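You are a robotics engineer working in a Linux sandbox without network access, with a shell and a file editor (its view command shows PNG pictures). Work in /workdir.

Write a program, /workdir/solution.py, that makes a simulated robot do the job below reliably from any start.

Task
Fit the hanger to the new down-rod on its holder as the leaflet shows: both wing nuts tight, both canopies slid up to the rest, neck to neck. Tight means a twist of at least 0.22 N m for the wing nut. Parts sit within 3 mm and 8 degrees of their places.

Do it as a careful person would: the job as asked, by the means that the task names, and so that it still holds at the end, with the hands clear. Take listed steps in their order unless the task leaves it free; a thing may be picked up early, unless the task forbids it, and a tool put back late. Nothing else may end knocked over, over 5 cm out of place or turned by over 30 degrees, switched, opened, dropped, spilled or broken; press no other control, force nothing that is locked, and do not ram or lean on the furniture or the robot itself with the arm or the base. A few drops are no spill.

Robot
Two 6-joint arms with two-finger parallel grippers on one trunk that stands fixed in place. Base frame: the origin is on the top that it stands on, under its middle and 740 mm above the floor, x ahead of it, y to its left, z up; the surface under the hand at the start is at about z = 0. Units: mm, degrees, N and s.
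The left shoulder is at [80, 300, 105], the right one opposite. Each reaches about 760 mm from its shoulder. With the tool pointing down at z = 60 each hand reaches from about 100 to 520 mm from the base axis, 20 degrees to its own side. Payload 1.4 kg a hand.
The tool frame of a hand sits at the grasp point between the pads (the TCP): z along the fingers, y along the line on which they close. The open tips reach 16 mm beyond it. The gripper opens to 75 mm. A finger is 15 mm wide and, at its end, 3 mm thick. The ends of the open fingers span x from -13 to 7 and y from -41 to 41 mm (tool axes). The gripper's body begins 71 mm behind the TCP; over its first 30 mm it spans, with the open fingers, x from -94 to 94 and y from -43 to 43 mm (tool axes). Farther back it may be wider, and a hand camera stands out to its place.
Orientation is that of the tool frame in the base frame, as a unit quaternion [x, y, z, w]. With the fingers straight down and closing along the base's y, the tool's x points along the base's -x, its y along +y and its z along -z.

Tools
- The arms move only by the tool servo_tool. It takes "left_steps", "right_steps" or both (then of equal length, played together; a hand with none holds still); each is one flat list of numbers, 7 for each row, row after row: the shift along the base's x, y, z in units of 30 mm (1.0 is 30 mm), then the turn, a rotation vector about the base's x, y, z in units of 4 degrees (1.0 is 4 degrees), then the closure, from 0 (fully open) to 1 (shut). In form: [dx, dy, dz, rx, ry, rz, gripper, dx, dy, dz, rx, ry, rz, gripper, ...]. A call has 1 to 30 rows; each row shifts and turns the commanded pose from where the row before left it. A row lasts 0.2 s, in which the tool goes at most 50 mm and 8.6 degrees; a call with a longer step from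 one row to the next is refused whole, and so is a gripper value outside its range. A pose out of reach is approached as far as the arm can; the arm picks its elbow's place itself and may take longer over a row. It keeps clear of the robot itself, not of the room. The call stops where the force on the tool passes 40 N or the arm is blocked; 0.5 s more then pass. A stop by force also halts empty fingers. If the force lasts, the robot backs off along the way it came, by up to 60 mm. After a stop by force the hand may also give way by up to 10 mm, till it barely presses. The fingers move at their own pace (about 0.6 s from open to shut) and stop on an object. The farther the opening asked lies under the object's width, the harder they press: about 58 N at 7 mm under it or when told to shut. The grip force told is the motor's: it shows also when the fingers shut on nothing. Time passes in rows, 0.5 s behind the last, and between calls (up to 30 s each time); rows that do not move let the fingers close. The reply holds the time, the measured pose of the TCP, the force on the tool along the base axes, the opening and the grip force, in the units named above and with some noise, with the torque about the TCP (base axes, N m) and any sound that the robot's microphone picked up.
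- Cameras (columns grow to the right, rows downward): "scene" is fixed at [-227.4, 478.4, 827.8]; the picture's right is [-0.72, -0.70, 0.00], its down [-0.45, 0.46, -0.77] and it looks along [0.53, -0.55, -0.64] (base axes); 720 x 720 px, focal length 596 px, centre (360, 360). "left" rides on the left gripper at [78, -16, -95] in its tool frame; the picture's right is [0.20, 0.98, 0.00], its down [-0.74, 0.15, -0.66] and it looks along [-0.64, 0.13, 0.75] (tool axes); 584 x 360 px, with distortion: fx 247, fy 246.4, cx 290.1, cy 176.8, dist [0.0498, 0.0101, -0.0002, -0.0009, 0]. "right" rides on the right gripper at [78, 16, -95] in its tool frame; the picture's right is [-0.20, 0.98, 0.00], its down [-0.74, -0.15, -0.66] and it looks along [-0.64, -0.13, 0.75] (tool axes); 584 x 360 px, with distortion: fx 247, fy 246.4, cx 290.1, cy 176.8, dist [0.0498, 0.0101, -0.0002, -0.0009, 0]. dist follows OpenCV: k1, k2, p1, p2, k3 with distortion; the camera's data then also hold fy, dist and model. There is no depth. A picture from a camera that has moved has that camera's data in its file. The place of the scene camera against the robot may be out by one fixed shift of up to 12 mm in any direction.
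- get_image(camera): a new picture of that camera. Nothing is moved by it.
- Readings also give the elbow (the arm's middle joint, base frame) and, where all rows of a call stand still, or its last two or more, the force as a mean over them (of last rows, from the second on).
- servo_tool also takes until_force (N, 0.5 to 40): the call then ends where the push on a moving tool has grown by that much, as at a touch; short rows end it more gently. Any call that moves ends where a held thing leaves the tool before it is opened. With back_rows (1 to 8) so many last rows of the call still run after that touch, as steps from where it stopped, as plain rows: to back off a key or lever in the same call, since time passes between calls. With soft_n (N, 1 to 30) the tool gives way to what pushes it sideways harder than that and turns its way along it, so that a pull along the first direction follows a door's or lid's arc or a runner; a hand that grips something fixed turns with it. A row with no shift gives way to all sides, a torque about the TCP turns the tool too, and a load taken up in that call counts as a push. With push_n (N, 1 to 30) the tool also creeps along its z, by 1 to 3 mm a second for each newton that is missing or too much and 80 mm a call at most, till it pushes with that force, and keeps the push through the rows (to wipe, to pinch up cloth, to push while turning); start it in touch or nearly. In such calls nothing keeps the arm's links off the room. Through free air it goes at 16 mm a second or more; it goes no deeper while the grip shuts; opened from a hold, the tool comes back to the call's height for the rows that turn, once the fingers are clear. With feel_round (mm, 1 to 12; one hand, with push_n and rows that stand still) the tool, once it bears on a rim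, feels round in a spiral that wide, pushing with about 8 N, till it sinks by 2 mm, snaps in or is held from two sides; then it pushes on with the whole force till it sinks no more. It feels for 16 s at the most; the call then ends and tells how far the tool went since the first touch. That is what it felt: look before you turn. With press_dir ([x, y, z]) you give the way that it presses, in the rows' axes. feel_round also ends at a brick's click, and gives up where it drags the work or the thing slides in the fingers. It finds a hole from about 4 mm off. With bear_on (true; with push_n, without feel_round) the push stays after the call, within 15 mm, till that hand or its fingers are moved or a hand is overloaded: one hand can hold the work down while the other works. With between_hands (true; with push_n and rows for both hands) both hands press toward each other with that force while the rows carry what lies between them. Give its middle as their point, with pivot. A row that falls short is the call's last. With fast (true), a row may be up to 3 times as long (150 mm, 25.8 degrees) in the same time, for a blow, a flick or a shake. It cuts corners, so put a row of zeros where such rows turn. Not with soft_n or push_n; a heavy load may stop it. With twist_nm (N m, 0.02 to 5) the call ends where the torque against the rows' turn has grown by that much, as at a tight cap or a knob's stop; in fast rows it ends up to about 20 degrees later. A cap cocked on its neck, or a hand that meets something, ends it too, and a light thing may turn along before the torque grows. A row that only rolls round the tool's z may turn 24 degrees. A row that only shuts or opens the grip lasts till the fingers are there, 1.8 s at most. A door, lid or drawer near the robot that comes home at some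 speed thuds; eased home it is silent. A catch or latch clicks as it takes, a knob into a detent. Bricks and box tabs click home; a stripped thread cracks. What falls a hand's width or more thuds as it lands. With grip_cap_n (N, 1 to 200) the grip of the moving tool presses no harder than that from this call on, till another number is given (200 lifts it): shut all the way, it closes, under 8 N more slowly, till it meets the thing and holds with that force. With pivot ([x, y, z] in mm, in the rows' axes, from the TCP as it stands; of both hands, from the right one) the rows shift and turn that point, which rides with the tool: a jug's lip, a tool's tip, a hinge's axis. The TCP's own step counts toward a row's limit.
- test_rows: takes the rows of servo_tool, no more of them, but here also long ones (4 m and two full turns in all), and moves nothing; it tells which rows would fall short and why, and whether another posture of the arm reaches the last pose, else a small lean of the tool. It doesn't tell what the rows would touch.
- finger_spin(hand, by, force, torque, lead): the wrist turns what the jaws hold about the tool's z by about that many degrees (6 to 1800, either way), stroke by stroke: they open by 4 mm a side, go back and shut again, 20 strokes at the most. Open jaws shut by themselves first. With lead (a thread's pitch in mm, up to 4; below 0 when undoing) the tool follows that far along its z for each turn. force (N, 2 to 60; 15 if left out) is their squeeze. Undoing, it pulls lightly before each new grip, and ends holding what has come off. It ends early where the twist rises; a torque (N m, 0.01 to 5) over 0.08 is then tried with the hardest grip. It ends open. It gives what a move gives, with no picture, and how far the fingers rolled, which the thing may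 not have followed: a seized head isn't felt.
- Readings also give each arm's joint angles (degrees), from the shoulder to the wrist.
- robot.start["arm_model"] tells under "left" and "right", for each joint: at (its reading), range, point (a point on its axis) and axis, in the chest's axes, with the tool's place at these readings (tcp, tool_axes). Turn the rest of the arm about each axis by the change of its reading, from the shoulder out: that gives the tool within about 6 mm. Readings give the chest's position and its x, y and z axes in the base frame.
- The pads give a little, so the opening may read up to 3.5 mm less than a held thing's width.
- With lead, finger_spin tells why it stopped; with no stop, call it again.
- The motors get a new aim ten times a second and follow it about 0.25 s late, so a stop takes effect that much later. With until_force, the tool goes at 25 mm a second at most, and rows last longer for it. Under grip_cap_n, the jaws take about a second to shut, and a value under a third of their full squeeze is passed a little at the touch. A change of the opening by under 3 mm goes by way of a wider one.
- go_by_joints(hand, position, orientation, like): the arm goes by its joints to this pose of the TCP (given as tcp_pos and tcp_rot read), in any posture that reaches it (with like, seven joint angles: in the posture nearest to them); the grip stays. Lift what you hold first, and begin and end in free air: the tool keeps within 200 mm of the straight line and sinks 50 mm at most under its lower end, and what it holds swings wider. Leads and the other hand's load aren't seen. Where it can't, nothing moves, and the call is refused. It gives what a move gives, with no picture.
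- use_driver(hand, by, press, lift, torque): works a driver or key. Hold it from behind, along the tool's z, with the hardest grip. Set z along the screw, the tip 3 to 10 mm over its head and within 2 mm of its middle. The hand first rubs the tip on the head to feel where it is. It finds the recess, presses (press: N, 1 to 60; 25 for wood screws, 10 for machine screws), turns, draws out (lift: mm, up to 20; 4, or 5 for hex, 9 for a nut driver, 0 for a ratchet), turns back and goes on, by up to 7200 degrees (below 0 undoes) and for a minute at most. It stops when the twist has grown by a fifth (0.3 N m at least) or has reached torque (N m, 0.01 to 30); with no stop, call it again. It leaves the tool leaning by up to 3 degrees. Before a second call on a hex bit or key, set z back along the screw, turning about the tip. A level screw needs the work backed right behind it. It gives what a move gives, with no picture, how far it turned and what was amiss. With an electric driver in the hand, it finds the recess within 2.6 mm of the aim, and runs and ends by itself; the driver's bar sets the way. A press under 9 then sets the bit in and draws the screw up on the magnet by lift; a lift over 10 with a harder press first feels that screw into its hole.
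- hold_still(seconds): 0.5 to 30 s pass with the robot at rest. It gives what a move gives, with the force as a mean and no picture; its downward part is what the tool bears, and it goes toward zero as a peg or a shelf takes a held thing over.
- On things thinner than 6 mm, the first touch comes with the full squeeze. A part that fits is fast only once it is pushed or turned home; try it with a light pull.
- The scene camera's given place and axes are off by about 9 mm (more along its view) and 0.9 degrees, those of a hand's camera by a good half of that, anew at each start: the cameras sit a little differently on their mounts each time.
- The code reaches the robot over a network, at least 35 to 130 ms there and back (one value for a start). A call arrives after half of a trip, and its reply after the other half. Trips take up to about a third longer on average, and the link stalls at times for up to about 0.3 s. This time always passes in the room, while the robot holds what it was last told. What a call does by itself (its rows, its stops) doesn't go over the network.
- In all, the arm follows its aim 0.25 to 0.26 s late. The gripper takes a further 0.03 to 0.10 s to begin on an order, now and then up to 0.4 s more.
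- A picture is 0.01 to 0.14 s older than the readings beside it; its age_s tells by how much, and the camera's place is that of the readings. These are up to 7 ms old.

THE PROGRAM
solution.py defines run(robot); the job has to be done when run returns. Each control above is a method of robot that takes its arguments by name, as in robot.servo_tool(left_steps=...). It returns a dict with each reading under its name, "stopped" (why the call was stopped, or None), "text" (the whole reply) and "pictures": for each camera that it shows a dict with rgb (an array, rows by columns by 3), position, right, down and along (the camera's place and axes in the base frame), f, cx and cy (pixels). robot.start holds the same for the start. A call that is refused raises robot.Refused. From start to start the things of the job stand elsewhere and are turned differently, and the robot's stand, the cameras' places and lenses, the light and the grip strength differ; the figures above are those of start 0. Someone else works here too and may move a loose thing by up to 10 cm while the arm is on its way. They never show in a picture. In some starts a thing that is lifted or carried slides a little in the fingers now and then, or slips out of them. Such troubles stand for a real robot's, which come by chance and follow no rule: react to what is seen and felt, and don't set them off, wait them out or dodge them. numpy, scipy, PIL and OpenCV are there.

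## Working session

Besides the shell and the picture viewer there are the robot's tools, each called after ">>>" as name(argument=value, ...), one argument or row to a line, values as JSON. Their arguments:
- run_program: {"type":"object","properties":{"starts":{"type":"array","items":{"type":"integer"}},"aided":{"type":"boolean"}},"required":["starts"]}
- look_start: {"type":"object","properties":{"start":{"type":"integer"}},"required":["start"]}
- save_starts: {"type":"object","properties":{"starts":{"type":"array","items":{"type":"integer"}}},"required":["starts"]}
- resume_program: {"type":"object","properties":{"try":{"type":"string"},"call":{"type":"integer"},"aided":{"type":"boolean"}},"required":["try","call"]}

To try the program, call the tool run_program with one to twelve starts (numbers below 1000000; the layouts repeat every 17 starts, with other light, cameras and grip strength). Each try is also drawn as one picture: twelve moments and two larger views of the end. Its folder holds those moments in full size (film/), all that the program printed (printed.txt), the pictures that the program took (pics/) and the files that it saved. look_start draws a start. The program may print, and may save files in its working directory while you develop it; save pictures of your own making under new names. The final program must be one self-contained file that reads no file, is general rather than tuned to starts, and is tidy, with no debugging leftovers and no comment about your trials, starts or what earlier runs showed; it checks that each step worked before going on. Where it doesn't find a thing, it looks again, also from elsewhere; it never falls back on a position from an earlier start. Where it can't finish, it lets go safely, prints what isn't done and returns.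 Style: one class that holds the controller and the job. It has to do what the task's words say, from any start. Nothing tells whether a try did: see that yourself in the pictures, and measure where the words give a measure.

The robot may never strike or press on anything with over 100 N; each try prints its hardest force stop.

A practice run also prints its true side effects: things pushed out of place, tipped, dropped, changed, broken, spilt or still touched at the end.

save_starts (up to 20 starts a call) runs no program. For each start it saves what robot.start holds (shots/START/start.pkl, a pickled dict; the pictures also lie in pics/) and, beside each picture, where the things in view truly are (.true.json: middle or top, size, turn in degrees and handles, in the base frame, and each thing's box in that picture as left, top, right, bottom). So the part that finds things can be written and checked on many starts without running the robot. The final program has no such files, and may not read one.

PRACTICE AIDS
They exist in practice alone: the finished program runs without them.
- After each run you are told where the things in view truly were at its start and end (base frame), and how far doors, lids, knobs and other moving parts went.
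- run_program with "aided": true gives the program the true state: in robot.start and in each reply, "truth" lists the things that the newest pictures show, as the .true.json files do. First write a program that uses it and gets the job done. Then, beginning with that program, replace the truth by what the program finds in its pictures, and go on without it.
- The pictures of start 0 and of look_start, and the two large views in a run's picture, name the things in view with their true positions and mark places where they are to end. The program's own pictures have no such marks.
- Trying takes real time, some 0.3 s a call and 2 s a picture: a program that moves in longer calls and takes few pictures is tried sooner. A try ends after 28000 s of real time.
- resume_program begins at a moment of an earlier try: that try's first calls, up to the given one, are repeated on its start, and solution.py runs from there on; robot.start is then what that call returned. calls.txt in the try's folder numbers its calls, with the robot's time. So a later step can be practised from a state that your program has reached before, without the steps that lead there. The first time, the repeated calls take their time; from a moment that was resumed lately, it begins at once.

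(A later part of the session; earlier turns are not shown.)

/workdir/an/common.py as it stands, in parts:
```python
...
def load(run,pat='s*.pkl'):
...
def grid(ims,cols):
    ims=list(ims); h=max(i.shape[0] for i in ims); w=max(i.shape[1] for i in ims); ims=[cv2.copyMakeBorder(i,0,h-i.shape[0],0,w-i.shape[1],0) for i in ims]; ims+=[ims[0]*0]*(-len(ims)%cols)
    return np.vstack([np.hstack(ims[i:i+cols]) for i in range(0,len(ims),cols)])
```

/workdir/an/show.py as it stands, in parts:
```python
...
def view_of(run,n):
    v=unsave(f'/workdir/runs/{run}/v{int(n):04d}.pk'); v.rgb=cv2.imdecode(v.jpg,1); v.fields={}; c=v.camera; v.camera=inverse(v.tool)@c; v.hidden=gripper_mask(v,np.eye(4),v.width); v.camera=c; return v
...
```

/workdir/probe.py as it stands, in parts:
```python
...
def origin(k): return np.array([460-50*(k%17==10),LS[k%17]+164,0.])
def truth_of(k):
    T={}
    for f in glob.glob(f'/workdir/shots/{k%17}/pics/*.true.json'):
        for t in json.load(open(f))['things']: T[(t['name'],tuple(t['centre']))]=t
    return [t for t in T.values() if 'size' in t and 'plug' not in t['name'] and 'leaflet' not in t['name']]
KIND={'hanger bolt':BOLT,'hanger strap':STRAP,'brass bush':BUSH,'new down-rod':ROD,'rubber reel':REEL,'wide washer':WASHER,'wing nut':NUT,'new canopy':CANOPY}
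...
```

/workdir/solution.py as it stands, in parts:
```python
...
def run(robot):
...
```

>>> run_program(
  starts=[102,103,104,105,106,107,108,109,110],
  aided=true,
)

```text
start 102: the program ran to its end; ended at 194 s after 86 calls; force stops 0; side effects: none; picture: runs/016_start102/film.png
truly, at the start (base frame, mm): hanger bolt middle [467.0, 48.0, 21.0], turned 70.0 degrees; hanger bolt middle [255.0, 270.0, 21.0], turned 145.0 degrees; new down-rod middle [251.0, -219.0, 9.0], turned 81.0 degrees; brass bush middle [555.0, 98.0, 9.0], turned 55.0 degrees; rubber reel middle [579.0, 330.0, 9.0], turned -83.0 degrees; hanger strap middle [355.0, -228.0, 2.0], turned -81.0 degrees; wide washer middle [428.0, 187.0, 9.0], turned -98.0 degrees; new canopy middle [353.0, -646.0, 26.0], turned 138.0 degrees; new canopy middle [438.0, -401.0, 26.0], turned 11.0 degrees; wing nut middle [209.0, 141.0, 9.0], turned -107.0 degrees; wing nut middle [384.0, -72.0, 9.0], turned 161.0 degrees; yellow plug middle [399.0, 342.0, 7.0], turned -90.0 degrees; yellow test lead middle [287.0, 400.0, 3.0]; yellow plug middle [399.0, 458.0, 7.0], turned -90.0 degrees; hanger leaflet middle [606.0, -150.0, 214.0], turned -90.0 degrees; black plug middle [399.0, 517.0, 7.0], turned -90.0 degrees
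truly, at the end (base frame, mm): hanger bolt middle [467.0, 48.0, 21.0], turned 70.0 degrees; hanger bolt middle [255.0, 270.0, 21.0], turned 145.0 degrees; hanger strap middle [315.0, 15.0, 14.0], turned -77.0 degrees; new down-rod middle [251.0, -219.0, 9.0], turned 81.0 degrees; brass bush middle [555.0, 98.0, 9.0], turned 55.0 degrees; rubber reel middle [579.0, 330.0, 9.0], turned -83.0 degrees; hanger strap middle [355.0, -228.0, 2.0], turned -81.0 degrees; wide washer middle [428.0, 187.0, 9.0], turned -98.0 degrees; wide washer middle [331.0, 155.0, 9.0], turned -66.0 degrees; new canopy middle [353.0, -646.0, 26.0], turned 138.0 degrees; new canopy middle [438.0, -401.0, 26.0], turned 11.0 degrees; wing nut middle [209.0, 141.0, 9.0], turned -107.0 degrees; wing nut middle [384.0, -72.0, 9.0], turned 161.0 degrees; yellow test lead middle [287.0, 400.0, 3.0]; yellow plug middle [399.0, 342.0, 7.0], turned -90.0 degrees

start 103: the program ran to its end; ended at 225 s after 88 calls; force stops 0; side effects: none; picture: runs/016_start103/film.png
truly, at the start (base frame, mm): hanger bolt middle [197.0, 239.0, 21.0], turned -169.0 degrees; hanger bolt middle [232.0, 170.0, 21.0], turned -157.0 degrees; hanger strap middle [400.0, 294.0, 2.0], turned -100.0 degrees; new down-rod middle [407.0, -78.0, 9.0], turned 75.0 degrees; brass bush middle [471.0, 369.0, 9.0], turned 97.0 degrees; rubber reel middle [505.0, 566.0, 14.0], turned -43.0 degrees; hanger strap middle [369.0, 150.0, 2.0], turned -113.0 degrees; wide washer middle [351.0, 506.0, 9.0], turned -65.0 degrees; wide washer middle [421.0, 512.0, 9.0], turned -108.0 degrees; new canopy middle [217.0, -195.0, 26.0], turned -67.0 degrees; new canopy middle [332.0, -291.0, 26.0], turned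 -59.0 degrees; wing nut middle [579.0, 472.0, 9.0], turned -26.0 degrees; wing nut middle [565.0, 407.0, 9.0], turned 25.0 degrees; yellow test lead middle [287.0, 700.0, 3.0]; yellow plug middle [399.0, 642.0, 7.0], turned -90.0 degrees; black plug middle [399.0, 817.0, 7.0], turned -90.0 degrees
truly, at the end (base frame, mm): hanger bolt middle [197.0, 239.0, 21.0], turned -169.0 degrees; hanger bolt middle [232.0, 170.0, 21.0], turned -157.0 degrees; hanger strap middle [400.0, 294.0, 2.0], turned -100.0 degrees; new down-rod middle [407.0, -78.0, 9.0], turned 75.0 degrees; brass bush middle [471.0, 369.0, 9.0], turned 97.0 degrees; rubber reel middle [505.0, 566.0, 14.0], turned -43.0 degrees; hanger strap middle [369.0, 150.0, 2.0], turned -113.0 degrees; wide washer middle [351.0, 506.0, 9.0], turned -65.0 degrees; wide washer middle [421.0, 512.0, 9.0], turned -108.0 degrees; new canopy middle [217.0, -195.0, 26.0], turned -67.0 degrees; new canopy middle [332.0, -291.0, 26.0], turned -59.0 degrees; wing nut middle [579.0, 472.0, 9.0], turned -26.0 degrees; wing nut middle [565.0, 407.0, 9.0], turned 25.0 degrees; yellow test lead middle [287.0, 700.0, 3.0]; yellow plug middle [399.0, 642.0, 7.0], turned -90.0 degrees; yellow plug middle [399.0, 758.0, 7.0], turned -90.0 degrees

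start 104: the program ran to its end; ended at 200 s after 85 calls; force stops 0; side effects: none; picture: runs/016_start104/film.png
truly, at the start (base frame, mm): hanger bolt middle [457.0, 183.0, 21.0], turned -1.0 degrees; hanger bolt middle [387.0, -289.0, 21.0], turned 118.0 degrees; hanger strap middle [309.0, -97.0, 14.0], turned -100.0 degrees; new down-rod middle [354.0, -549.0, 9.0], turned -87.0 degrees; brass bush middle [479.0, -45.0, 9.0], turned 35.0 degrees; rubber reel middle [405.0, -134.0, 9.0], turned -148.0 degrees; hanger strap middle [303.0, -239.0, 9.0], turned -90.0 degrees; wide washer middle [403.0, 118.0, 9.0], turned -93.0 degrees; wide washer middle [333.0, 48.0, 13.0], turned -60.0 degrees; new canopy middle [409.0, -372.0, 26.0], turned -98.0 degrees; new canopy middle [602.0, -620.0, 26.0], turned 93.0 degrees; wing nut middle [423.0, -20.0, 6.0], turned -144.0 degrees; wing nut middle [209.0, -96.0, 9.0], turned -168.0 degrees; yellow plug middle [399.0, 242.0, 7.0], turned -90.0 degrees; yellow plug middle [399.0, 358.0, 7.0], turned -90.0 degrees; yellow test lead middle [287.0, 300.0, 3.0]
truly, at the end (base frame, mm): hanger bolt middle [457.0, 183.0, 21.0], turned -1.0 degrees; hanger bolt middle [387.0, -289.0, 21.0], turned 118.0 degrees; hanger strap middle [309.0, -97.0, 14.0], turned -100.0 degrees; new down-rod middle [354.0, -549.0, 9.0], turned -87.0 degrees; brass bush middle [479.0, -45.0, 9.0], turned 35.0 degrees; rubber reel middle [405.0, -134.0, 9.0], turned -148.0 degrees; hanger strap middle [303.0, -239.0, 9.0], turned -90.0 degrees; wide washer middle [403.0, 118.0, 9.0], turned -93.0 degrees; wide washer middle [333.0, 48.0, 13.0], turned -60.0 degrees; new canopy middle [409.0, -372.0, 26.0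], turned -98.0 degrees; new canopy middle [602.0, -620.0, 26.0], turned 93.0 degrees; wing nut middle [423.0, -20.0, 6.0], turned -144.0 degrees; wing nut middle [209.0, -96.0, 9.0], turned -168.0 degrees; yellow test lead middle [287.0, 300.0, 3.0]; black plug middle [399.0, 417.0, 7.0], turned -90.0 degrees; yellow plug middle [399.0, 358.0, 7.0], turned -90.0 degrees

start 105: the program ran to its end; ended at 204 s after 92 calls; force stops 0; side effects: none; picture: runs/016_start105/film.png
truly, at the start (base frame, mm): hanger bolt middle [248.0, 262.0, 21.0], turned -30.0 degrees; hanger bolt middle [361.0, 518.0, 29.0], turned 29.0 degrees; hanger strap middle [408.0, 216.0, 2.0], turned -103.0 degrees; new down-rod middle [313.0, -259.0, 9.0], turned -26.0 degrees; brass bush middle [360.0, 303.0, 9.0], turned -158.0 degrees; rubber reel middle [451.0, 482.0, 17.0], turned 80.0 degrees; hanger strap middle [363.0, 79.0, 3.0], turned -61.0 degrees; wide washer middle [379.0, 475.0, 9.0], turned -66.0 degrees; wide washer middle [320.0, 455.0, 9.0], turned -95.0 degrees; new canopy middle [141.0, 11.0, 26.0], turned -98.0 degrees; new canopy middle [594.0, -340.0, 26.0], turned 134.0 degrees; yellow test lead middle [287.0, 700.0, 3.0]; yellow plug middle [399.0, 642.0, 7.0], turned -90.0 degrees; yellow plug middle [399.0, 758.0, 7.0], turned -90.0 degrees; black plug middle [399.0, 817.0, 7.0], turned -90.0 degrees
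truly, at the end (base frame, mm): hanger bolt middle [248.0, 262.0, 21.0], turned -30.0 degrees; hanger bolt middle [361.0, 518.0, 29.0], turned 29.0 degrees; hanger strap middle [408.0, 216.0, 2.0], turned -103.0 degrees; new down-rod middle [313.0, -259.0, 9.0], turned -26.0 degrees; brass bush middle [360.0, 303.0, 9.0], turned -158.0 degrees; rubber reel middle [451.0, 482.0, 17.0], turned 80.0 degrees; hanger strap middle [363.0, 79.0, 3.0], turned -61.0 degrees; wide washer middle [379.0, 475.0, 9.0], turned -66.0 degrees; wide washer middle [320.0, 455.0, 9.0], turned -95.0 degrees; new canopy middle [594.0, -340.0, 26.0], turned 134.0 degrees; wing nut middle [111.0, 505.0, 9.0], turned 81.0 degrees; yellow test lead middle [287.0, 700.0, 3.0]; yellow plug middle [399.0, 642.0, 7.0], turned -90.0 degrees; yellow plug middle [399.0, 758.0, 7.0], turned -90.0 degrees; black plug middle [399.0, 817.0, 7.0], turned -90.0 degrees

start 106: the program ran to its end; ended at 197 s after 87 calls; force stops 0; side effects: none; picture: runs/016_start106/film.png
truly, at the start (base frame, mm): hanger bolt middle [222.0, 381.0, 21.0], turned 122.0 degrees; hanger bolt middle [603.0, 511.0, 21.0], turned 138.0 degrees; hanger strap middle [261.0, 225.0, 2.0], turned -88.0 degrees; new down-rod middle [153.0, 13.0, 9.0], turned 117.0 degrees; brass bush middle [449.0, 486.0, 17.0], turned -31.0 degrees; rubber reel middle [414.0, 303.0, 9.0], turned -94.0 degrees; hanger strap middle [386.0, 67.0, 2.0], turned -66.0 degrees; wide washer middle [309.0, 494.0, 9.0], turned -123.0 degrees; wide washer middle [357.0, 512.0, 9.0], turned -88.0 degrees; new canopy middle [362.0, -3.0, 26.0], turned 28.0 degrees; new canopy middle [412.0, -343.0, 26.0], turned 100.0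 degrees; wing nut middle [363.0, 583.0, 9.0], turned -101.0 degrees; wing nut middle [401.0, 215.0, 9.0], turned 92.0 degrees; yellow test lead middle [287.0, 700.0, 3.0]; yellow plug middle [399.0, 642.0, 7.0], turned -90.0 degrees; yellow plug middle [399.0, 758.0, 7.0], turned -90.0 degrees
truly, at the end (base frame, mm): hanger bolt middle [222.0, 381.0, 21.0], turned 122.0 degrees; hanger bolt middle [603.0, 511.0, 21.0], turned 138.0 degrees; hanger strap middle [261.0, 225.0, 2.0], turned -88.0 degrees; new down-rod middle [153.0, 13.0, 9.0], turned 117.0 degrees; brass bush middle [449.0, 486.0, 17.0], turned -31.0 degrees; rubber reel middle [414.0, 303.0, 9.0], turned -94.0 degrees; hanger strap middle [386.0, 67.0, 2.0], turned -66.0 degrees; wide washer middle [309.0, 494.0, 9.0], turned -123.0 degrees; wide washer middle [357.0, 512.0, 9.0], turned -88.0 degrees; new canopy middle [362.0, -3.0, 26.0], turned 28.0 degrees; new canopy middle [412.0, -343.0, 26.0], turned 100.0 degrees; wing nut middle [363.0, 583.0, 9.0], turned -101.0 degrees; wing nut middle [401.0, 215.0, 9.0], turned 92.0 degrees; yellow test lead middle [287.0, 700.0, 3.0]; yellow plug middle [399.0, 642.0, 7.0], turned -90.0 degrees; yellow plug middle [399.0, 758.0, 7.0], turned -90.0 degrees

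start 107: the program ran to its end; ended at 202 s after 86 calls; force stops 0; side effects: none; picture: runs/016_start107/film.png
truly, at the start (base frame, mm): hanger bolt middle [403.0, 335.0, 29.0], turned -5.0 degrees; hanger bolt middle [468.0, 479.0, 21.0], turned -68.0 degrees; hanger strap middle [276.0, 187.0, 2.0], turned -99.0 degrees; new down-rod middle [175.0, -94.0, 9.0], turned 114.0 degrees; brass bush middle [346.0, 301.0, 17.0], turned 178.0 degrees; rubber reel middle [447.0, 92.0, 17.0], turned 92.0 degrees; hanger strap middle [324.0, -17.0, 4.0], turned -105.0 degrees; wide washer middle [402.0, 403.0, 9.0], turned -82.0 degrees; wide washer middle [337.0, 353.0, 9.0], turned -87.0 degrees; new canopy middle [448.0, -50.0, 26.0], turned -4.0 degrees; new canopy middle [345.0, -446.0, 26.0], turned -150.0 degrees; wing nut middle [414.0, 496.0, 9.0], turned 79.0 degrees; wing nut middle [511.0, 532.0, 9.0], turned 111.0 degrees; yellow plug middle [399.0, 542.0, 7.0], turned -90.0 degrees; hanger leaflet middle [606.0, 50.0, 214.0], turned -90.0 degrees; yellow test lead middle [287.0, 600.0, 3.0]
truly, at the end (base frame, mm): hanger bolt middle [468.0, 479.0, 21.0], turned -68.0 degrees; new down-rod middle [175.0, -94.0, 9.0], turned 114.0 degrees; rubber reel middle [447.0, 92.0, 17.0], turned 92.0 degrees; hanger strap middle [324.0, -17.0, 4.0], turned -105.0 degrees; new canopy middle [448.0, -50.0, 26.0], turned -4.0 degrees; new canopy middle [345.0, -446.0, 26.0], turned -150.0 degrees; wing nut middle [414.0, 496.0, 9.0], turned 79.0 degrees; wing nut middle [511.0, 532.0, 9.0], turned 111.0 degrees; yellow test lead middle [287.0, 600.0, 3.0]; yellow plug middle [399.0, 542.0, 7.0], turned -90.0 degrees; yellow plug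 middle [399.0, 658.0, 7.0], turned -90.0 degrees

start 108: the program ran to its end; ended at 180 s after 83 calls; force stops 0; side effects: none; picture: runs/016_start108/film.png
truly, at the start (base frame, mm): hanger bolt middle [449.0, 437.0, 21.0], turned 110.0 degrees; hanger bolt middle [404.0, 20.0, 5.0], turned -179.0 degrees; hanger strap middle [287.0, 159.0, 2.0], turned -106.0 degrees; new down-rod middle [354.0, -338.0, 9.0], turned 105.0 degrees; brass bush middle [203.0, 320.0, 9.0], turned 87.0 degrees; rubber reel middle [409.0, 186.0, 9.0], turned -136.0 degrees; hanger strap middle [314.0, -44.0, 9.0], turned -84.0 degrees; wide washer middle [337.0, 359.0, 13.0], turned -113.0 degrees; wide washer middle [395.0, 356.0, 9.0], turned -81.0 degrees; new canopy middle [467.0, -118.0, 26.0], turned 97.0 degrees; new canopy middle [111.0, -158.0, 26.0], turned -60.0 degrees; wing nut middle [227.0, 446.0, 9.0], turned 136.0 degrees; wing nut middle [486.0, 58.0, 17.0], turned 178.0 degrees; yellow plug middle [399.0, 492.0, 7.0], turned -90.0 degrees; yellow test lead middle [287.0, 550.0, 3.0]; yellow plug middle [399.0, 608.0, 7.0], turned -90.0 degrees
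truly, at the end (base frame, mm): hanger bolt middle [449.0, 437.0, 21.0], turned 110.0 degrees; hanger bolt middle [404.0, 20.0, 5.0], turned -179.0 degrees; hanger strap middle [287.0, 159.0, 2.0], turned -106.0 degrees; new down-rod middle [354.0, -338.0, 9.0], turned 105.0 degrees; brass bush middle [203.0, 320.0, 9.0], turned 87.0 degrees; rubber reel middle [409.0, 186.0, 9.0], turned -136.0 degrees; hanger strap middle [314.0, -44.0, 9.0], turned -84.0 degrees; wide washer middle [337.0, 359.0, 13.0], turned -113.0 degrees; wide washer middle [395.0, 356.0, 9.0], turned -81.0 degrees; new canopy middle [467.0, -118.0, 26.0], turned 97.0 degrees; new canopy middle [111.0, -158.0, 26.0], turned -60.0 degrees; wing nut middle [227.0, 446.0, 9.0], turned 136.0 degrees; wing nut middle [486.0, 58.0, 17.0], turned 178.0 degrees; yellow test lead middle [287.0, 550.0, 3.0]; yellow plug middle [399.0, 492.0, 7.0], turned -90.0 degrees; yellow plug middle [399.0, 608.0, 7.0], turned -90.0 degrees

start 109: the program ran to its end; ended at 186 s after 83 calls; force stops 0; side effects: none; picture: runs/016_start109/film.png
truly, at the start (base frame, mm): hanger bolt middle [570.0, -7.0, 21.0], turned 134.0 degrees; hanger bolt middle [260.0, -219.0, 21.0], turned -129.0 degrees; hanger strap middle [269.0, -356.0, 2.0], turned -81.0 degrees; new down-rod middle [181.0, -676.0, 9.0], turned 61.0 degrees; rubber reel middle [600.0, -108.0, 9.0], turned 96.0 degrees; hanger strap middle [384.0, -519.0, 2.0], turned -72.0 degrees; wide washer middle [385.0, -88.0, 9.0], turned -62.0 degrees; wide washer middle [378.0, -163.0, 9.0], turned -106.0 degrees; new canopy middle [438.0, -694.0, 26.0], turned 129.0 degrees; new canopy middle [342.0, -783.0, 26.0],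 turned 101.0 degrees; wing nut middle [503.0, 18.0, 9.0], turned -18.0 degrees; wing nut middle [448.0, -128.0, 17.0], turned -70.0 degrees; black plug middle [399.0, 217.0, 7.0], turned -90.0 degrees; yellow plug middle [399.0, 158.0, 7.0], turned -90.0 degrees; hanger leaflet middle [606.0, -450.0, 214.0], turned -90.0 degrees; yellow test lead middle [287.0, 100.0, 3.0]
truly, at the end (base frame, mm): hanger bolt middle [260.0, -219.0, 21.0], turned -129.0 degrees; hanger strap middle [269.0, -356.0, 2.0], turned -81.0 degrees; new down-rod middle [181.0, -676.0, 9.0], turned 61.0 degrees; brass bush middle [312.0, -21.0, 9.0], turned 83.0 degrees; rubber reel middle [600.0, -108.0, 9.0], turned 96.0 degrees; hanger strap middle [384.0, -519.0, 2.0], turned -72.0 degrees; wide washer middle [385.0, -88.0, 9.0], turned -62.0 degrees; wide washer middle [378.0, -163.0, 9.0], turned -106.0 degrees; new canopy middle [438.0, -694.0, 26.0], turned 129.0 degrees; new canopy middle [342.0, -783.0, 26.0], turned 101.0 degrees; wing nut middle [448.0, -128.0, 17.0], turned -70.0 degrees

start 110: the program ran to its end; ended at 216 s after 88 calls; force stops 0; side effects: none; picture: runs/016_start110/film.png
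truly, at the start (base frame, mm): hanger bolt middle [373.0, 346.0, 29.0], turned 179.0 degrees; hanger bolt middle [190.0, 194.0, 21.0], turned 144.0 degrees; hanger strap middle [274.0, 205.0, 2.0], turned -107.0 degrees; new down-rod middle [156.0, -71.0, 9.0], turned 85.0 degrees; rubber reel middle [396.0, 207.0, 9.0], turned 26.0 degrees; hanger strap middle [326.0, -19.0, 4.0], turned -80.0 degrees; wide washer middle [421.0, 341.0, 9.0], turned -116.0 degrees; wide washer middle [361.0, 387.0, 9.0], turned -63.0 degrees; new canopy middle [428.0, -336.0, 26.0], turned -44.0 degrees; new canopy middle [398.0, -183.0, 26.0], turned 22.0 degrees; wing nut middle [329.0, 495.0, 9.0], turned -56.0 degrees; wing nut middle [593.0, 360.0, 9.0], turned 138.0 degrees; yellow plug middle [399.0, 542.0, 7.0], turned -90.0 degrees; hanger leaflet middle [606.0, 50.0, 214.0], turned -90.0 degrees; yellow test lead middle [287.0, 600.0, 3.0]; yellow plug middle [399.0, 658.0, 7.0], turned -90.0 degrees
truly, at the end (base frame, mm): hanger bolt middle [373.0, 346.0, 29.0], turned 179.0 degrees; hanger bolt middle [190.0, 194.0, 21.0], turned 144.0 degrees; hanger strap middle [274.0, 205.0, 2.0], turned -107.0 degrees; brass bush middle [228.0, 513.0, 9.0], turned 88.0 degrees; rubber reel middle [396.0, 207.0, 9.0], turned 26.0 degrees; wide washer middle [421.0, 341.0, 9.0], turned -116.0 degrees; wide washer middle [361.0, 387.0, 9.0], turned -63.0 degrees; wing nut middle [329.0, 495.0, 9.0], turned -56.0 degrees; wing nut middle [593.0, 360.0, 9.0], turned 138.0 degrees; yellow test lead middle [287.0, 600.0, 3.0]; yellow plug middle [399.0, 542.0, 7.0], turned -90.0 degrees; yellow plug middle [399.0, 658.0, 7.0], turned -90.0 degrees; black plug middle [399.0,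 717.0, 7.0], turned -90.0 degrees
```

>>> run_program(
  starts=[111,112,113,114,115,116,117,118],
  aided=true,
)

```text
start 111: the program ran to its end; ended at 200 s after 89 calls; force stops 0; side effects: none; picture: runs/017_start111/film.png
truly, at the start (base frame, mm): hanger bolt middle [522.0, 421.0, 29.0], turned -106.0 degrees; hanger bolt middle [438.0, 448.0, 29.0], turned 37.0 degrees; hanger strap middle [255.0, 202.0, 2.0], turned -73.0 degrees; new down-rod middle [148.0, 100.0, 9.0], turned -104.0 degrees; brass bush middle [330.0, 583.0, 9.0], turned 29.0 degrees; rubber reel middle [394.0, 151.0, 9.0], turned -77.0 degrees; hanger strap middle [369.0, 63.0, 2.0], turned -79.0 degrees; wide washer middle [411.0, 507.0, 9.0], turned -55.0 degrees; wide washer middle [359.0, 441.0, 9.0], turned -71.0 degrees; new canopy middle [579.0, -187.0, 26.0], turned -145.0 degrees; new canopy middle [393.0, -214.0, 26.0], turned -108.0 degrees; wing nut middle [495.0, 613.0, 9.0], turned 141.0 degrees; wing nut middle [575.0, 423.0, 9.0], turned 28.0 degrees; yellow test lead middle [287.0, 700.0, 3.0]; yellow plug middle [399.0, 642.0, 7.0], turned -90.0 degrees; black plug middle [399.0, 817.0, 7.0], turned -90.0 degrees
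truly, at the end (base frame, mm): hanger bolt middle [522.0, 421.0, 29.0], turned -106.0 degrees; hanger bolt middle [438.0, 448.0, 29.0], turned 37.0 degrees; hanger strap middle [255.0, 202.0, 2.0], turned -73.0 degrees; new down-rod middle [148.0, 100.0, 9.0], turned -104.0 degrees; brass bush middle [330.0, 583.0, 9.0], turned 29.0 degrees; rubber reel middle [394.0, 151.0, 9.0], turned -77.0 degrees; hanger strap middle [369.0, 63.0, 2.0], turned -79.0 degrees; wide washer middle [411.0, 507.0, 9.0], turned -55.0 degrees; wide washer middle [359.0, 441.0, 9.0], turned -71.0 degrees; new canopy middle [579.0, -187.0, 26.0], turned -145.0 degrees; new canopy middle [393.0, -214.0, 26.0], turned -108.0 degrees; wing nut middle [495.0, 613.0, 9.0], turned 141.0 degrees; wing nut middle [575.0, 423.0, 9.0], turned 28.0 degrees; yellow test lead middle [287.0, 700.0, 3.0]; yellow plug middle [399.0, 642.0, 7.0], turned -90.0 degrees; yellow plug middle [399.0, 758.0, 7.0], turned -90.0 degrees

start 112: the program ran to its end; ended at 218 s after 86 calls; force stops 0; side effects: none; picture: runs/017_start112/film.png
truly, at the start (base frame, mm): hanger bolt middle [326.0, -245.0, 21.0], turned -67.0 degrees; hanger bolt middle [441.0, -197.0, 21.0], turned -161.0 degrees; hanger strap middle [336.0, -351.0, 2.0], turned -80.0 degrees; new down-rod middle [115.0, -601.0, 9.0], turned -59.0 degrees; brass bush middle [371.0, -202.0, 9.0], turned -39.0 degrees; rubber reel middle [158.0, -227.0, 9.0], turned 0.0 degrees; hanger strap middle [225.0, -394.0, 2.0], turned -76.0 degrees; wide washer middle [260.0, -37.0, 17.0], turned -90.0 degrees; wide washer middle [326.0, -119.0, 9.0], turned -65.0 degrees; new canopy middle [366.0, -506.0, 26.0],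 turned 34.0 degrees; new canopy middle [391.0, -773.0, 26.0], turned 3.0 degrees; wing nut middle [358.0, -63.0, 17.0], turned 35.0 degrees; wing nut middle [559.0, -112.0, 9.0], turned 150.0 degrees; black plug middle [349.0, 267.0, 7.0], turned -90.0 degrees; yellow plug middle [349.0, 208.0, 7.0], turned -90.0 degrees; hanger leaflet middle [556.0, -400.0, 214.0], turned -90.0 degrees
truly, at the end (base frame, mm): hanger bolt middle [326.0, -245.0, 21.0], turned -67.0 degrees; hanger bolt middle [441.0, -197.0, 21.0], turned -161.0 degrees; hanger strap middle [336.0, -351.0, 2.0], turned -80.0 degrees; new down-rod middle [115.0, -601.0, 9.0], turned -59.0 degrees; brass bush middle [371.0, -202.0, 9.0], turned -39.0 degrees; rubber reel middle [158.0, -227.0, 9.0], turned 0.0 degrees; hanger strap middle [225.0, -394.0, 2.0], turned -76.0 degrees; wide washer middle [260.0, -37.0, 17.0], turned -90.0 degrees; wide washer middle [326.0, -119.0, 9.0], turned -65.0 degrees; new canopy middle [366.0, -506.0, 26.0], turned 34.0 degrees; new canopy middle [391.0, -773.0, 26.0], turned 3.0 degrees; wing nut middle [358.0, -63.0, 17.0], turned 35.0 degrees; wing nut middle [559.0, -112.0, 9.0], turned 150.0 degrees; yellow test lead middle [237.0, 150.0, 3.0]; hanger leaflet middle [556.0, -400.0, 214.0], turned -90.0 degrees

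start 113: the program ran to its end; ended at 214 s after 88 calls; force stops 0; side effects: none; picture: runs/017_start113/film.png
truly, at the start (base frame, mm): hanger bolt middle [508.0, 359.0, 21.0], turned -3.0 degrees; hanger strap middle [385.0, 82.0, 2.0], turned -119.0 degrees; new down-rod middle [269.0, -196.0, 9.0], turned -6.0 degrees; brass bush middle [397.0, 216.0, 17.0], turned 127.0 degrees; rubber reel middle [462.0, 341.0, 9.0], turned -91.0 degrees; hanger strap middle [271.0, -30.0, 2.0], turned -87.0 degrees; wide washer middle [357.0, 270.0, 9.0], turned -115.0 degrees; wide washer middle [359.0, 189.0, 9.0], turned -99.0 degrees; new canopy middle [414.0, -370.0, 26.0], turned 99.0 degrees; new canopy middle [381.0, -453.0, 26.0], turned 64.0 degrees; wing nut middle [207.0, 137.0, 9.0], turned 88.0 degrees; wing nut middle [478.0, 108.0, 9.0], turned 124.0 degrees; yellow plug middle [399.0, 392.0, 7.0], turned -90.0 degrees; yellow test lead middle [287.0, 450.0, 3.0]; yellow plug middle [399.0, 508.0, 7.0], turned -90.0 degrees; hanger leaflet middle [606.0, -100.0, 214.0], turned -90.0 degrees
truly, at the end (base frame, mm): hanger bolt middle [508.0, 359.0, 21.0], turned -3.0 degrees; hanger bolt middle [612.0, 199.0, 21.0], turned 113.0 degrees; hanger strap middle [385.0, 82.0, 2.0], turned -119.0 degrees; new down-rod middle [269.0, -196.0, 9.0], turned -6.0 degrees; brass bush middle [397.0, 216.0, 17.0], turned 127.0 degrees; rubber reel middle [462.0, 341.0, 9.0], turned -91.0 degrees; hanger strap middle [271.0, -30.0, 2.0], turned -87.0 degrees; wide washer middle [357.0, 270.0, 9.0], turned -115.0 degrees; wide washer middle [359.0, 189.0, 9.0], turned -99.0 degrees; new canopy middle [414.0, -370.0, 26.0], turned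 99.0 degrees; new canopy middle [381.0, -453.0, 26.0], turned 64.0 degrees; wing nut middle [207.0, 137.0, 9.0], turned 88.0 degrees; wing nut middle [478.0, 108.0, 9.0], turned 124.0 degrees; yellow test lead middle [287.0, 450.0, 3.0]; yellow plug middle [399.0, 508.0, 7.0], turned -90.0 degrees; black plug middle [399.0, 567.0, 7.0], turned -90.0 degrees

start 114: the program ran to its end; ended at 221 s after 91 calls; force stops 0; side effects: none; picture: runs/017_start114/film.png
truly, at the start (base frame, mm): hanger bolt middle [273.0, -115.0, 21.0], turned 34.0 degrees; hanger strap middle [383.0, -32.0, 2.0], turned -74.0 degrees; new down-rod middle [347.0, -290.0, 12.0], turned 16.0 degrees; brass bush middle [176.0, 311.0, 9.0], turned -76.0 degrees; rubber reel middle [626.0, 253.0, 9.0], turned 5.0 degrees; hanger strap middle [361.0, -170.0, 3.0], turned -69.0 degrees; wide washer middle [386.0, 263.0, 9.0], turned -113.0 degrees; wide washer middle [436.0, 251.0, 9.0], turned -57.0 degrees; new canopy middle [325.0, -397.0, 26.0], turned 160.0 degrees; new canopy middle [454.0, -580.0, 26.0], turned 60.0 degrees; wing nut middle [423.0, 76.0, 9.0], turned -91.0 degrees; wing nut middle [212.0, -100.0, 9.0], turned -37.0 degrees; yellow plug middle [399.0, 392.0, 7.0], turned -90.0 degrees; yellow test lead middle [287.0, 450.0, 3.0]; yellow plug middle [399.0, 508.0, 7.0], turned -90.0 degrees; hanger leaflet middle [606.0, -100.0, 214.0], turned -90.0 degrees
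truly, at the end (base frame, mm): hanger bolt middle [190.0, 232.0, 21.0], turned 97.0 degrees; hanger bolt middle [273.0, -115.0, 21.0], turned 34.0 degrees; hanger strap middle [383.0, -32.0, 2.0], turned -74.0 degrees; new down-rod middle [347.0, -290.0, 12.0], turned 16.0 degrees; brass bush middle [176.0, 311.0, 9.0], turned -76.0 degrees; rubber reel middle [626.0, 253.0, 9.0], turned 5.0 degrees; hanger strap middle [361.0, -170.0, 3.0], turned -69.0 degrees; wide washer middle [386.0, 263.0, 9.0], turned -113.0 degrees; wide washer middle [436.0, 251.0, 9.0], turned -57.0 degrees; new canopy middle [325.0, -397.0, 26.0], turned 160.0 degrees; new canopy middle [454.0, -580.0, 26.0], turned 60.0 degrees; wing nut middle [423.0, 76.0, 9.0], turned -91.0 degrees; wing nut middle [212.0, -100.0, 9.0], turned -37.0 degrees; yellow test lead middle [287.0, 450.0, 3.0]; yellow plug middle [399.0, 508.0, 7.0], turned -90.0 degrees; black plug middle [399.0, 567.0, 7.0], turned -90.0 degrees

start 115: the program ran to its end; ended at 224 s after 93 calls; force stops 0; side effects: none; picture: runs/017_start115/film.png
truly, at the start (base frame, mm): hanger bolt middle [335.0, 592.0, 21.0], turned -154.0 degrees; hanger bolt middle [379.0, 600.0, 21.0], turned 4.0 degrees; hanger strap middle [322.0, 300.0, 14.0], turned -102.0 degrees; new down-rod middle [193.0, -51.0, 9.0], turned -57.0 degrees; rubber reel middle [226.0, 141.0, 9.0], turned 158.0 degrees; hanger strap middle [363.0, 108.0, 2.0], turned -110.0 degrees; wide washer middle [355.0, 493.0, 9.0], turned -122.0 degrees; wide washer middle [420.0, 432.0, 9.0], turned -58.0 degrees; new canopy middle [449.0, -34.0, 26.0], turned 78.0 degrees; new canopy middle [607.0, -209.0, 26.0], turned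 -9.0 degrees; wing nut middle [214.0, 378.0, 9.0], turned -146.0 degrees; wing nut middle [174.0, 432.0, 9.0], turned -78.0 degrees; yellow test lead middle [287.0, 700.0, 3.0]; yellow plug middle [399.0, 642.0, 7.0], turned -90.0 degrees; yellow plug middle [399.0, 758.0, 7.0], turned -90.0 degrees; black plug middle [399.0, 817.0, 7.0], turned -90.0 degrees
truly, at the end (base frame, mm): hanger bolt middle [335.0, 592.0, 21.0], turned -154.0 degrees; hanger bolt middle [379.0, 600.0, 21.0], turned 4.0 degrees; hanger strap middle [322.0, 300.0, 14.0], turned -102.0 degrees; new down-rod middle [193.0, -51.0, 9.0], turned -57.0 degrees; rubber reel middle [226.0, 141.0, 9.0], turned 158.0 degrees; hanger strap middle [363.0, 108.0, 2.0], turned -110.0 degrees; wide washer middle [355.0, 493.0, 9.0], turned -122.0 degrees; wide washer middle [420.0, 432.0, 9.0], turned -58.0 degrees; new canopy middle [449.0, -34.0, 26.0], turned 78.0 degrees; new canopy middle [607.0, -209.0, 26.0], turned -9.0 degrees; wing nut middle [214.0, 378.0, 9.0], turned -146.0 degrees; wing nut middle [174.0, 432.0, 9.0], turned -78.0 degrees; yellow test lead middle [287.0, 700.0, 3.0]; yellow plug middle [399.0, 642.0, 7.0], turned -90.0 degrees; yellow plug middle [399.0, 758.0, 7.0], turned -90.0 degrees

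start 116: the program ran to its end; ended at 206 s after 82 calls; force stops 0; side effects: none; picture: runs/017_start116/film.png
truly, at the start (base frame, mm): hanger bolt middle [611.0, 395.0, 21.0], turned 80.0 degrees; hanger bolt middle [318.0, 497.0, 21.0], turned 156.0 degrees; hanger strap middle [388.0, 91.0, 2.0], turned -101.0 degrees; new down-rod middle [142.0, -35.0, 9.0], turned -94.0 degrees; brass bush middle [464.0, 380.0, 17.0], turned 17.0 degrees; rubber reel middle [456.0, 280.0, 13.0], turned -150.0 degrees; hanger strap middle [305.0, 69.0, 12.0], turned -70.0 degrees; wide washer middle [322.0, 393.0, 9.0], turned -105.0 degrees; wide washer middle [408.0, 367.0, 9.0], turned -71.0 degrees; new canopy middle [251.0, -335.0, 26.0], turned 69.0 degrees; new canopy middle [589.0, -327.0, 26.0], turned -32.0 degrees; wing nut middle [432.0, 413.0, 17.0], turned -3.0 degrees; wing nut middle [465.0, 98.0, 17.0], turned -97.0 degrees; yellow plug middle [399.0, 542.0, 7.0], turned -90.0 degrees; hanger leaflet middle [606.0, 47.0, 214.0], turned -90.0 degrees; yellow test lead middle [287.0, 600.0, 3.0]
truly, at the end (base frame, mm): hanger bolt middle [611.0, 395.0, 21.0], turned 80.0 degrees; hanger bolt middle [318.0, 497.0, 21.0], turned 156.0 degrees; hanger strap middle [388.0, 91.0, 2.0], turned -101.0 degrees; new down-rod middle [142.0, -35.0, 9.0], turned -94.0 degrees; brass bush middle [464.0, 380.0, 17.0], turned 17.0 degrees; rubber reel middle [456.0, 280.0, 13.0], turned -150.0 degrees; hanger strap middle [305.0, 69.0, 12.0], turned -70.0 degrees; wide washer middle [322.0, 393.0, 9.0], turned -105.0 degrees; wide washer middle [408.0, 367.0, 9.0], turned -71.0 degrees; new canopy middle [589.0, -327.0, 26.0], turned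 -32.0 degrees; wing nut middle [432.0, 413.0, 17.0], turned -3.0 degrees; wing nut middle [465.0, 98.0, 17.0], turned -97.0 degrees; yellow test lead middle [287.0, 600.0, 3.0]; yellow plug middle [399.0, 542.0, 7.0], turned -90.0 degrees; yellow plug middle [399.0, 658.0, 7.0], turned -90.0 degrees; black plug middle [399.0, 717.0, 7.0], turned -90.0 degrees

start 117: the program ran to its end; ended at 195 s after 86 calls; force stops 0; side effects: none; picture: runs/017_start117/film.png
truly, at the start (base frame, mm): hanger bolt middle [154.0, -44.0, 21.0], turned -18.0 degrees; hanger bolt middle [586.0, 107.0, 21.0], turned 93.0 degrees; hanger strap middle [262.0, -162.0, 2.0], turned -99.0 degrees; new down-rod middle [241.0, -495.0, 12.0], turned -180.0 degrees; brass bush middle [508.0, 21.0, 17.0], turned -68.0 degrees; rubber reel middle [633.0, 22.0, 9.0], turned -169.0 degrees; hanger strap middle [351.0, -129.0, 8.0], turned -81.0 degrees; wide washer middle [413.0, 38.0, 9.0], turned -78.0 degrees; wide washer middle [395.0, 83.0, 9.0], turned -91.0 degrees; new canopy middle [426.0, -618.0, 26.0], turned -84.0 degrees; new canopy middle [442.0, -387.0, 26.0], turned 158.0 degrees; wing nut middle [560.0, 57.0, 9.0], turned 50.0 degrees; wing nut middle [522.0, 213.0, 9.0], turned 170.0 degrees; yellow plug middle [399.0, 242.0, 7.0], turned -90.0 degrees; yellow plug middle [399.0, 358.0, 7.0], turned -90.0 degrees; yellow test lead middle [287.0, 300.0, 3.0]
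truly, at the end (base frame, mm): hanger bolt middle [154.0, -44.0, 21.0], turned -18.0 degrees; hanger bolt middle [586.0, 107.0, 21.0], turned 93.0 degrees; hanger strap middle [262.0, -162.0, 2.0], turned -99.0 degrees; new down-rod middle [241.0, -495.0, 12.0], turned -180.0 degrees; brass bush middle [508.0, 21.0, 17.0], turned -68.0 degrees; rubber reel middle [633.0, 22.0, 9.0], turned -169.0 degrees; hanger strap middle [351.0, -129.0, 8.0], turned -81.0 degrees; wide washer middle [413.0, 38.0, 9.0], turned -78.0 degrees; wide washer middle [395.0, 83.0, 9.0], turned -91.0 degrees; new canopy middle [426.0, -618.0, 26.0], turned -84.0 degrees; new canopy middle [442.0, -387.0, 26.0], turned 158.0 degrees; wing nut middle [560.0, 57.0, 9.0], turned 50.0 degrees; wing nut middle [522.0, 213.0, 9.0], turned 170.0 degrees; yellow test lead middle [287.0, 300.0, 3.0]; black plug middle [399.0, 417.0, 7.0], turned -90.0 degrees; yellow plug middle [399.0, 358.0, 7.0], turned -90.0 degrees

start 118: the program ran to its end; ended at 210 s after 91 calls; force stops 0; side effects: none; picture: runs/017_start118/film.png
truly, at the start (base frame, mm): hanger bolt middle [507.0, 494.0, 21.0], turned -119.0 degrees; hanger bolt middle [272.0, 237.0, 21.0], turned -38.0 degrees; hanger strap middle [373.0, 197.0, 2.0], turned -69.0 degrees; new down-rod middle [175.0, -161.0, 11.0], turned -19.0 degrees; brass bush middle [470.0, 270.0, 9.0], turned -136.0 degrees; hanger strap middle [386.0, -33.0, 2.0], turned -64.0 degrees; wide washer middle [379.0, 410.0, 9.0], turned -99.0 degrees; wide washer middle [395.0, 359.0, 9.0], turned -106.0 degrees; new canopy middle [415.0, -297.0, 26.0], turned 34.0 degrees; new canopy middle [608.0, -279.0, 26.0], turned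 -62.0 degrees; wing nut middle [525.0, 312.0, 17.0], turned 12.0 degrees; wing nut middle [242.0, 279.0, 9.0], turned 152.0 degrees; yellow plug middle [399.0, 542.0, 7.0], turned -90.0 degrees; hanger leaflet middle [608.0, 51.0, 214.0], turned -91.0 degrees; yellow test lead middle [287.0, 600.0, 3.0]; yellow plug middle [399.0, 658.0, 7.0], turned -90.0 degrees
truly, at the end (base frame, mm): hanger bolt middle [507.0, 494.0, 21.0], turned -119.0 degrees; hanger bolt middle [272.0, 237.0, 21.0], turned -38.0 degrees; hanger strap middle [373.0, 197.0, 2.0], turned -69.0 degrees; new down-rod middle [175.0, -161.0, 11.0], turned -19.0 degrees; brass bush middle [470.0, 270.0, 9.0], turned -136.0 degrees; rubber reel middle [560.0, 465.0, 9.0], turned -66.0 degrees; hanger strap middle [386.0, -33.0, 2.0], turned -64.0 degrees; wide washer middle [379.0, 410.0, 9.0], turned -99.0 degrees; wide washer middle [395.0, 359.0, 9.0], turned -106.0 degrees; new canopy middle [415.0, -297.0, 26.0], turned 34.0 degrees; new canopy middle [608.0, -279.0, 26.0], turned -62.0 degrees; wing nut middle [525.0, 312.0, 17.0], turned 12.0 degrees; wing nut middle [242.0, 279.0, 9.0], turned 152.0 degrees; yellow test lead middle [287.0, 600.0, 3.0]; yellow plug middle [399.0, 542.0, 7.0], turned -90.0 degrees; yellow plug middle [399.0, 658.0, 7.0], turned -90.0 degrees
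```

```bash
cd /workdir; for d in runs/016_* runs/017_*; do echo $d $(grep -E "stand|end|Trouble|Error" $d/log.txt | tr '\n' ' '); done; cat runs/016_start106/log.txt | grep -v gain | cut -c1-60 | head -40
```

```text
runs/016_start102 #1 t0 c5 stand 0.66 [23.92 -4.66 -0.88] #86 t194 c55 end [ 5.08 -1.07 0.47]
runs/016_start103 #1 t0 c8 stand 0.74 [-17.61 0.69 0.2 ] #88 t225 c52 end [ 5.51 -2.3 -0.28]
runs/016_start104 #1 t0 c5 stand 0.54 [ 0.97 0.18 -0.68] #85 t200 c53 end [ 1.59 0.39 -0.03]
runs/016_start105 #1 t0 c8 stand 0.69 [-21.16 -0.9 -0.03] #92 t204 c52 end [-3.76 3.7 0.32]
runs/016_start106 #1 t0 c7 stand 0.62 [-7.27 7.21 0.16] #87 t197 c62 end [-2.5 1.75 0.81]
runs/016_start107 #1 t0 c8 stand 0.52 [-16.26 -8.85 -0.67] #86 t202 c56 end [-1.82 1.35 -0.07]
runs/016_start108 #1 t0 c9 stand 0.61 [15.14 3.82 0.25] #83 t180 c50 end [ 7.8 -0.21 -0.01]
runs/016_start109 #1 t0 c7 stand 0.84 [ 27.17 -11.37 -0.41] #83 t186 c48 end [5.68 1.27 0.24]
runs/016_start110 #1 t0 c9 stand 0.4 [-23.95 -47.43 -1.33] #88 t216 c56 end [ 1.41 -2.41 -0.32]
runs/017_start111 #1 t0 c8 stand 0.78 [-11.41 -6.82 -0.65] #89 t200 c52 end [ 3.13 0.22 -0.07]
runs/017_start112 #1 t0 c7 stand 0.66 [18.28 -4.05 0.78] #86 t218 c52 end [ 5.64 0.9 -0.06]
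runs/017_start113 #1 t0 c7 stand 0.58 [-2.88 6.02 -0.19] #88 t214 c52 end [3.79 0.86 0.02]
runs/017_start114 #1 t0 c6 stand 0.53 [-0.08 12.93 -0.88] #91 t220 c58 end [-1.59 -0.95 -0.66]
runs/017_start115 #1 t0 c9 stand 0.71 [-23.19 -10.47 0.41] #93 t224 c63 end [-0.41 -1.29 0.04]
runs/017_start116 #1 t0 c9 stand 0.64 [ 7. 24.85 -0.56] #82 t206 c60 end [1.62 1.51 0.69]
runs/017_start117 #1 t0 c6 stand 0.76 [-6.84 -8.82 0.37] #86 t195 c51 end [2.34 1.88 0.09]
runs/017_start118 #1 t0 c9 stand 0.56 [-16.85 4.6 0.57] #91 t210 c52 end [2.22 2.19 0.33]
#1 t0 c7 stand 0.62 [-7.27  7.21  0.16]
#18 t25 c19 look r 1 0.66 624 29.39
#20 t37 c21 look r 1 0.73 494 3.72
#23 t46 c22 look r 1 0.73 641 1.99
#29 t60 c25 look l 1 0.89 450 21.68
#31 t66 c27 look l 1 0.81 552 3.01
#33 t70 c28 look l 1 0.81 557 1.67
#37 t77 c30 look l 1 0.84 168 1.36
#39 t81 c31 look l 1 0.84 187 1.33
#41 t85 c33 look l 1 0.74 498 1.53
#43 t90 c35 look l 1 0.8 254 1.36
#45 t96 c36 look l 1 0.84 225 1.29
#47 t101 c37 look l 0 0.0 0 1.47
#49 t106 c38 look l 1 0.97 308 1.32
#51 t111 c39 look l 1 0.8 365 0.95
#53 t115 c41 look l 1 1.0 90 1.61
#55 t121 c42 look l 1 0.81 274 1.21
#57 t126 c43 look l 1 0.71 149 1.02
#59 t131 c43 look l 1 0.78 296 1.24
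#61 t135 c44 look l 1 0.9 89 1.12
#66 t146 c49 look r 1 0.5 296 1.48
#68 t154 c51 look r 1 0.58 173 1.55
#70 t158 c52 look r 1 0.64 304 1.01
#72 t161 c53 look r 1 0.64 376 0.94
#74 t164 c58 look r 1 0.51 371 1.2
#76 t172 c58 look r 0 0.0 0 0
#78 t176 c59 look r 1 0.6 282 1.12
#80 t180 c60 look r 0 0.45 155 1.62
#82 t184 c61 look r 1 0.51 149 0.88
#84 t188 c61 look r 0 0.0 0 0
#86 t192 c62 look r 1 0.64 261 1.22
#86 t192 c62 views [18, 20, 23, 29, 31, 33, 37, 39, 41, 43, 
#86 t192 c62 CHECKPOINT surveyed
#87 t197 c62 end [-2.5   1.75  0.81]
```

```bash
cd /workdir && cat > an/sv.py <<'EOF'
from show import *
import json,ast
from probe import *
RUNS={int(d.split('start')[1])%17:d.split('/')[-1] for d in sorted(glob.glob('/workdir/runs/01[67]_*'))}
def views_of(run):
    ns=ast.literal_eval([l for l in open(f'/workdir/runs/{run}/log.txt') if ' views ' in l][0].split('views ')[1])
    return [view_of(run,n) for n in ns]
def truth_run(run):
    k=int(run.split('start')[1]); T=json.load(open(f'/workdir/runs/{run}/truth.json'))+truth_of(k); out={}
    for t in T:
        if t['name'] in KIND: out[(t['name'],tuple(t['centre']))]=Record(kind=KIND[t['name']],at=np.array(t['centre'])-origin(k),yaw=t['yaw'],tilt=t['tilt'],raw=t)
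    return list(out.values())
if __name__=='__main__':
    ims=[]
    for k in map(int,sys.argv[1:]):
        V=views_of(RUNS[k]); ims+=[cv2.resize(V[i].rgb[...,::-1],None,fx=.66,fy=.66,interpolation=cv2.INTER_AREA) for i in (1,4,9,len(V)-5)]
    cv2.imwrite('/workdir/tmp/a.png',grid(ims,4))
    print({k:len(truth_run(r)) for k,r in RUNS.items()})
EOF
cd an && python sv.py 0 2 5 7 8 13
```

```text
{0: 13, 1: 13, 2: 13, 3: 13, 4: 13, 5: 13, 6: 13, 7: 13, 8: 13, 9: 13, 10: 13, 11: 13, 12: 13, 13: 13, 14: 13, 15: 13, 16: 13}
```

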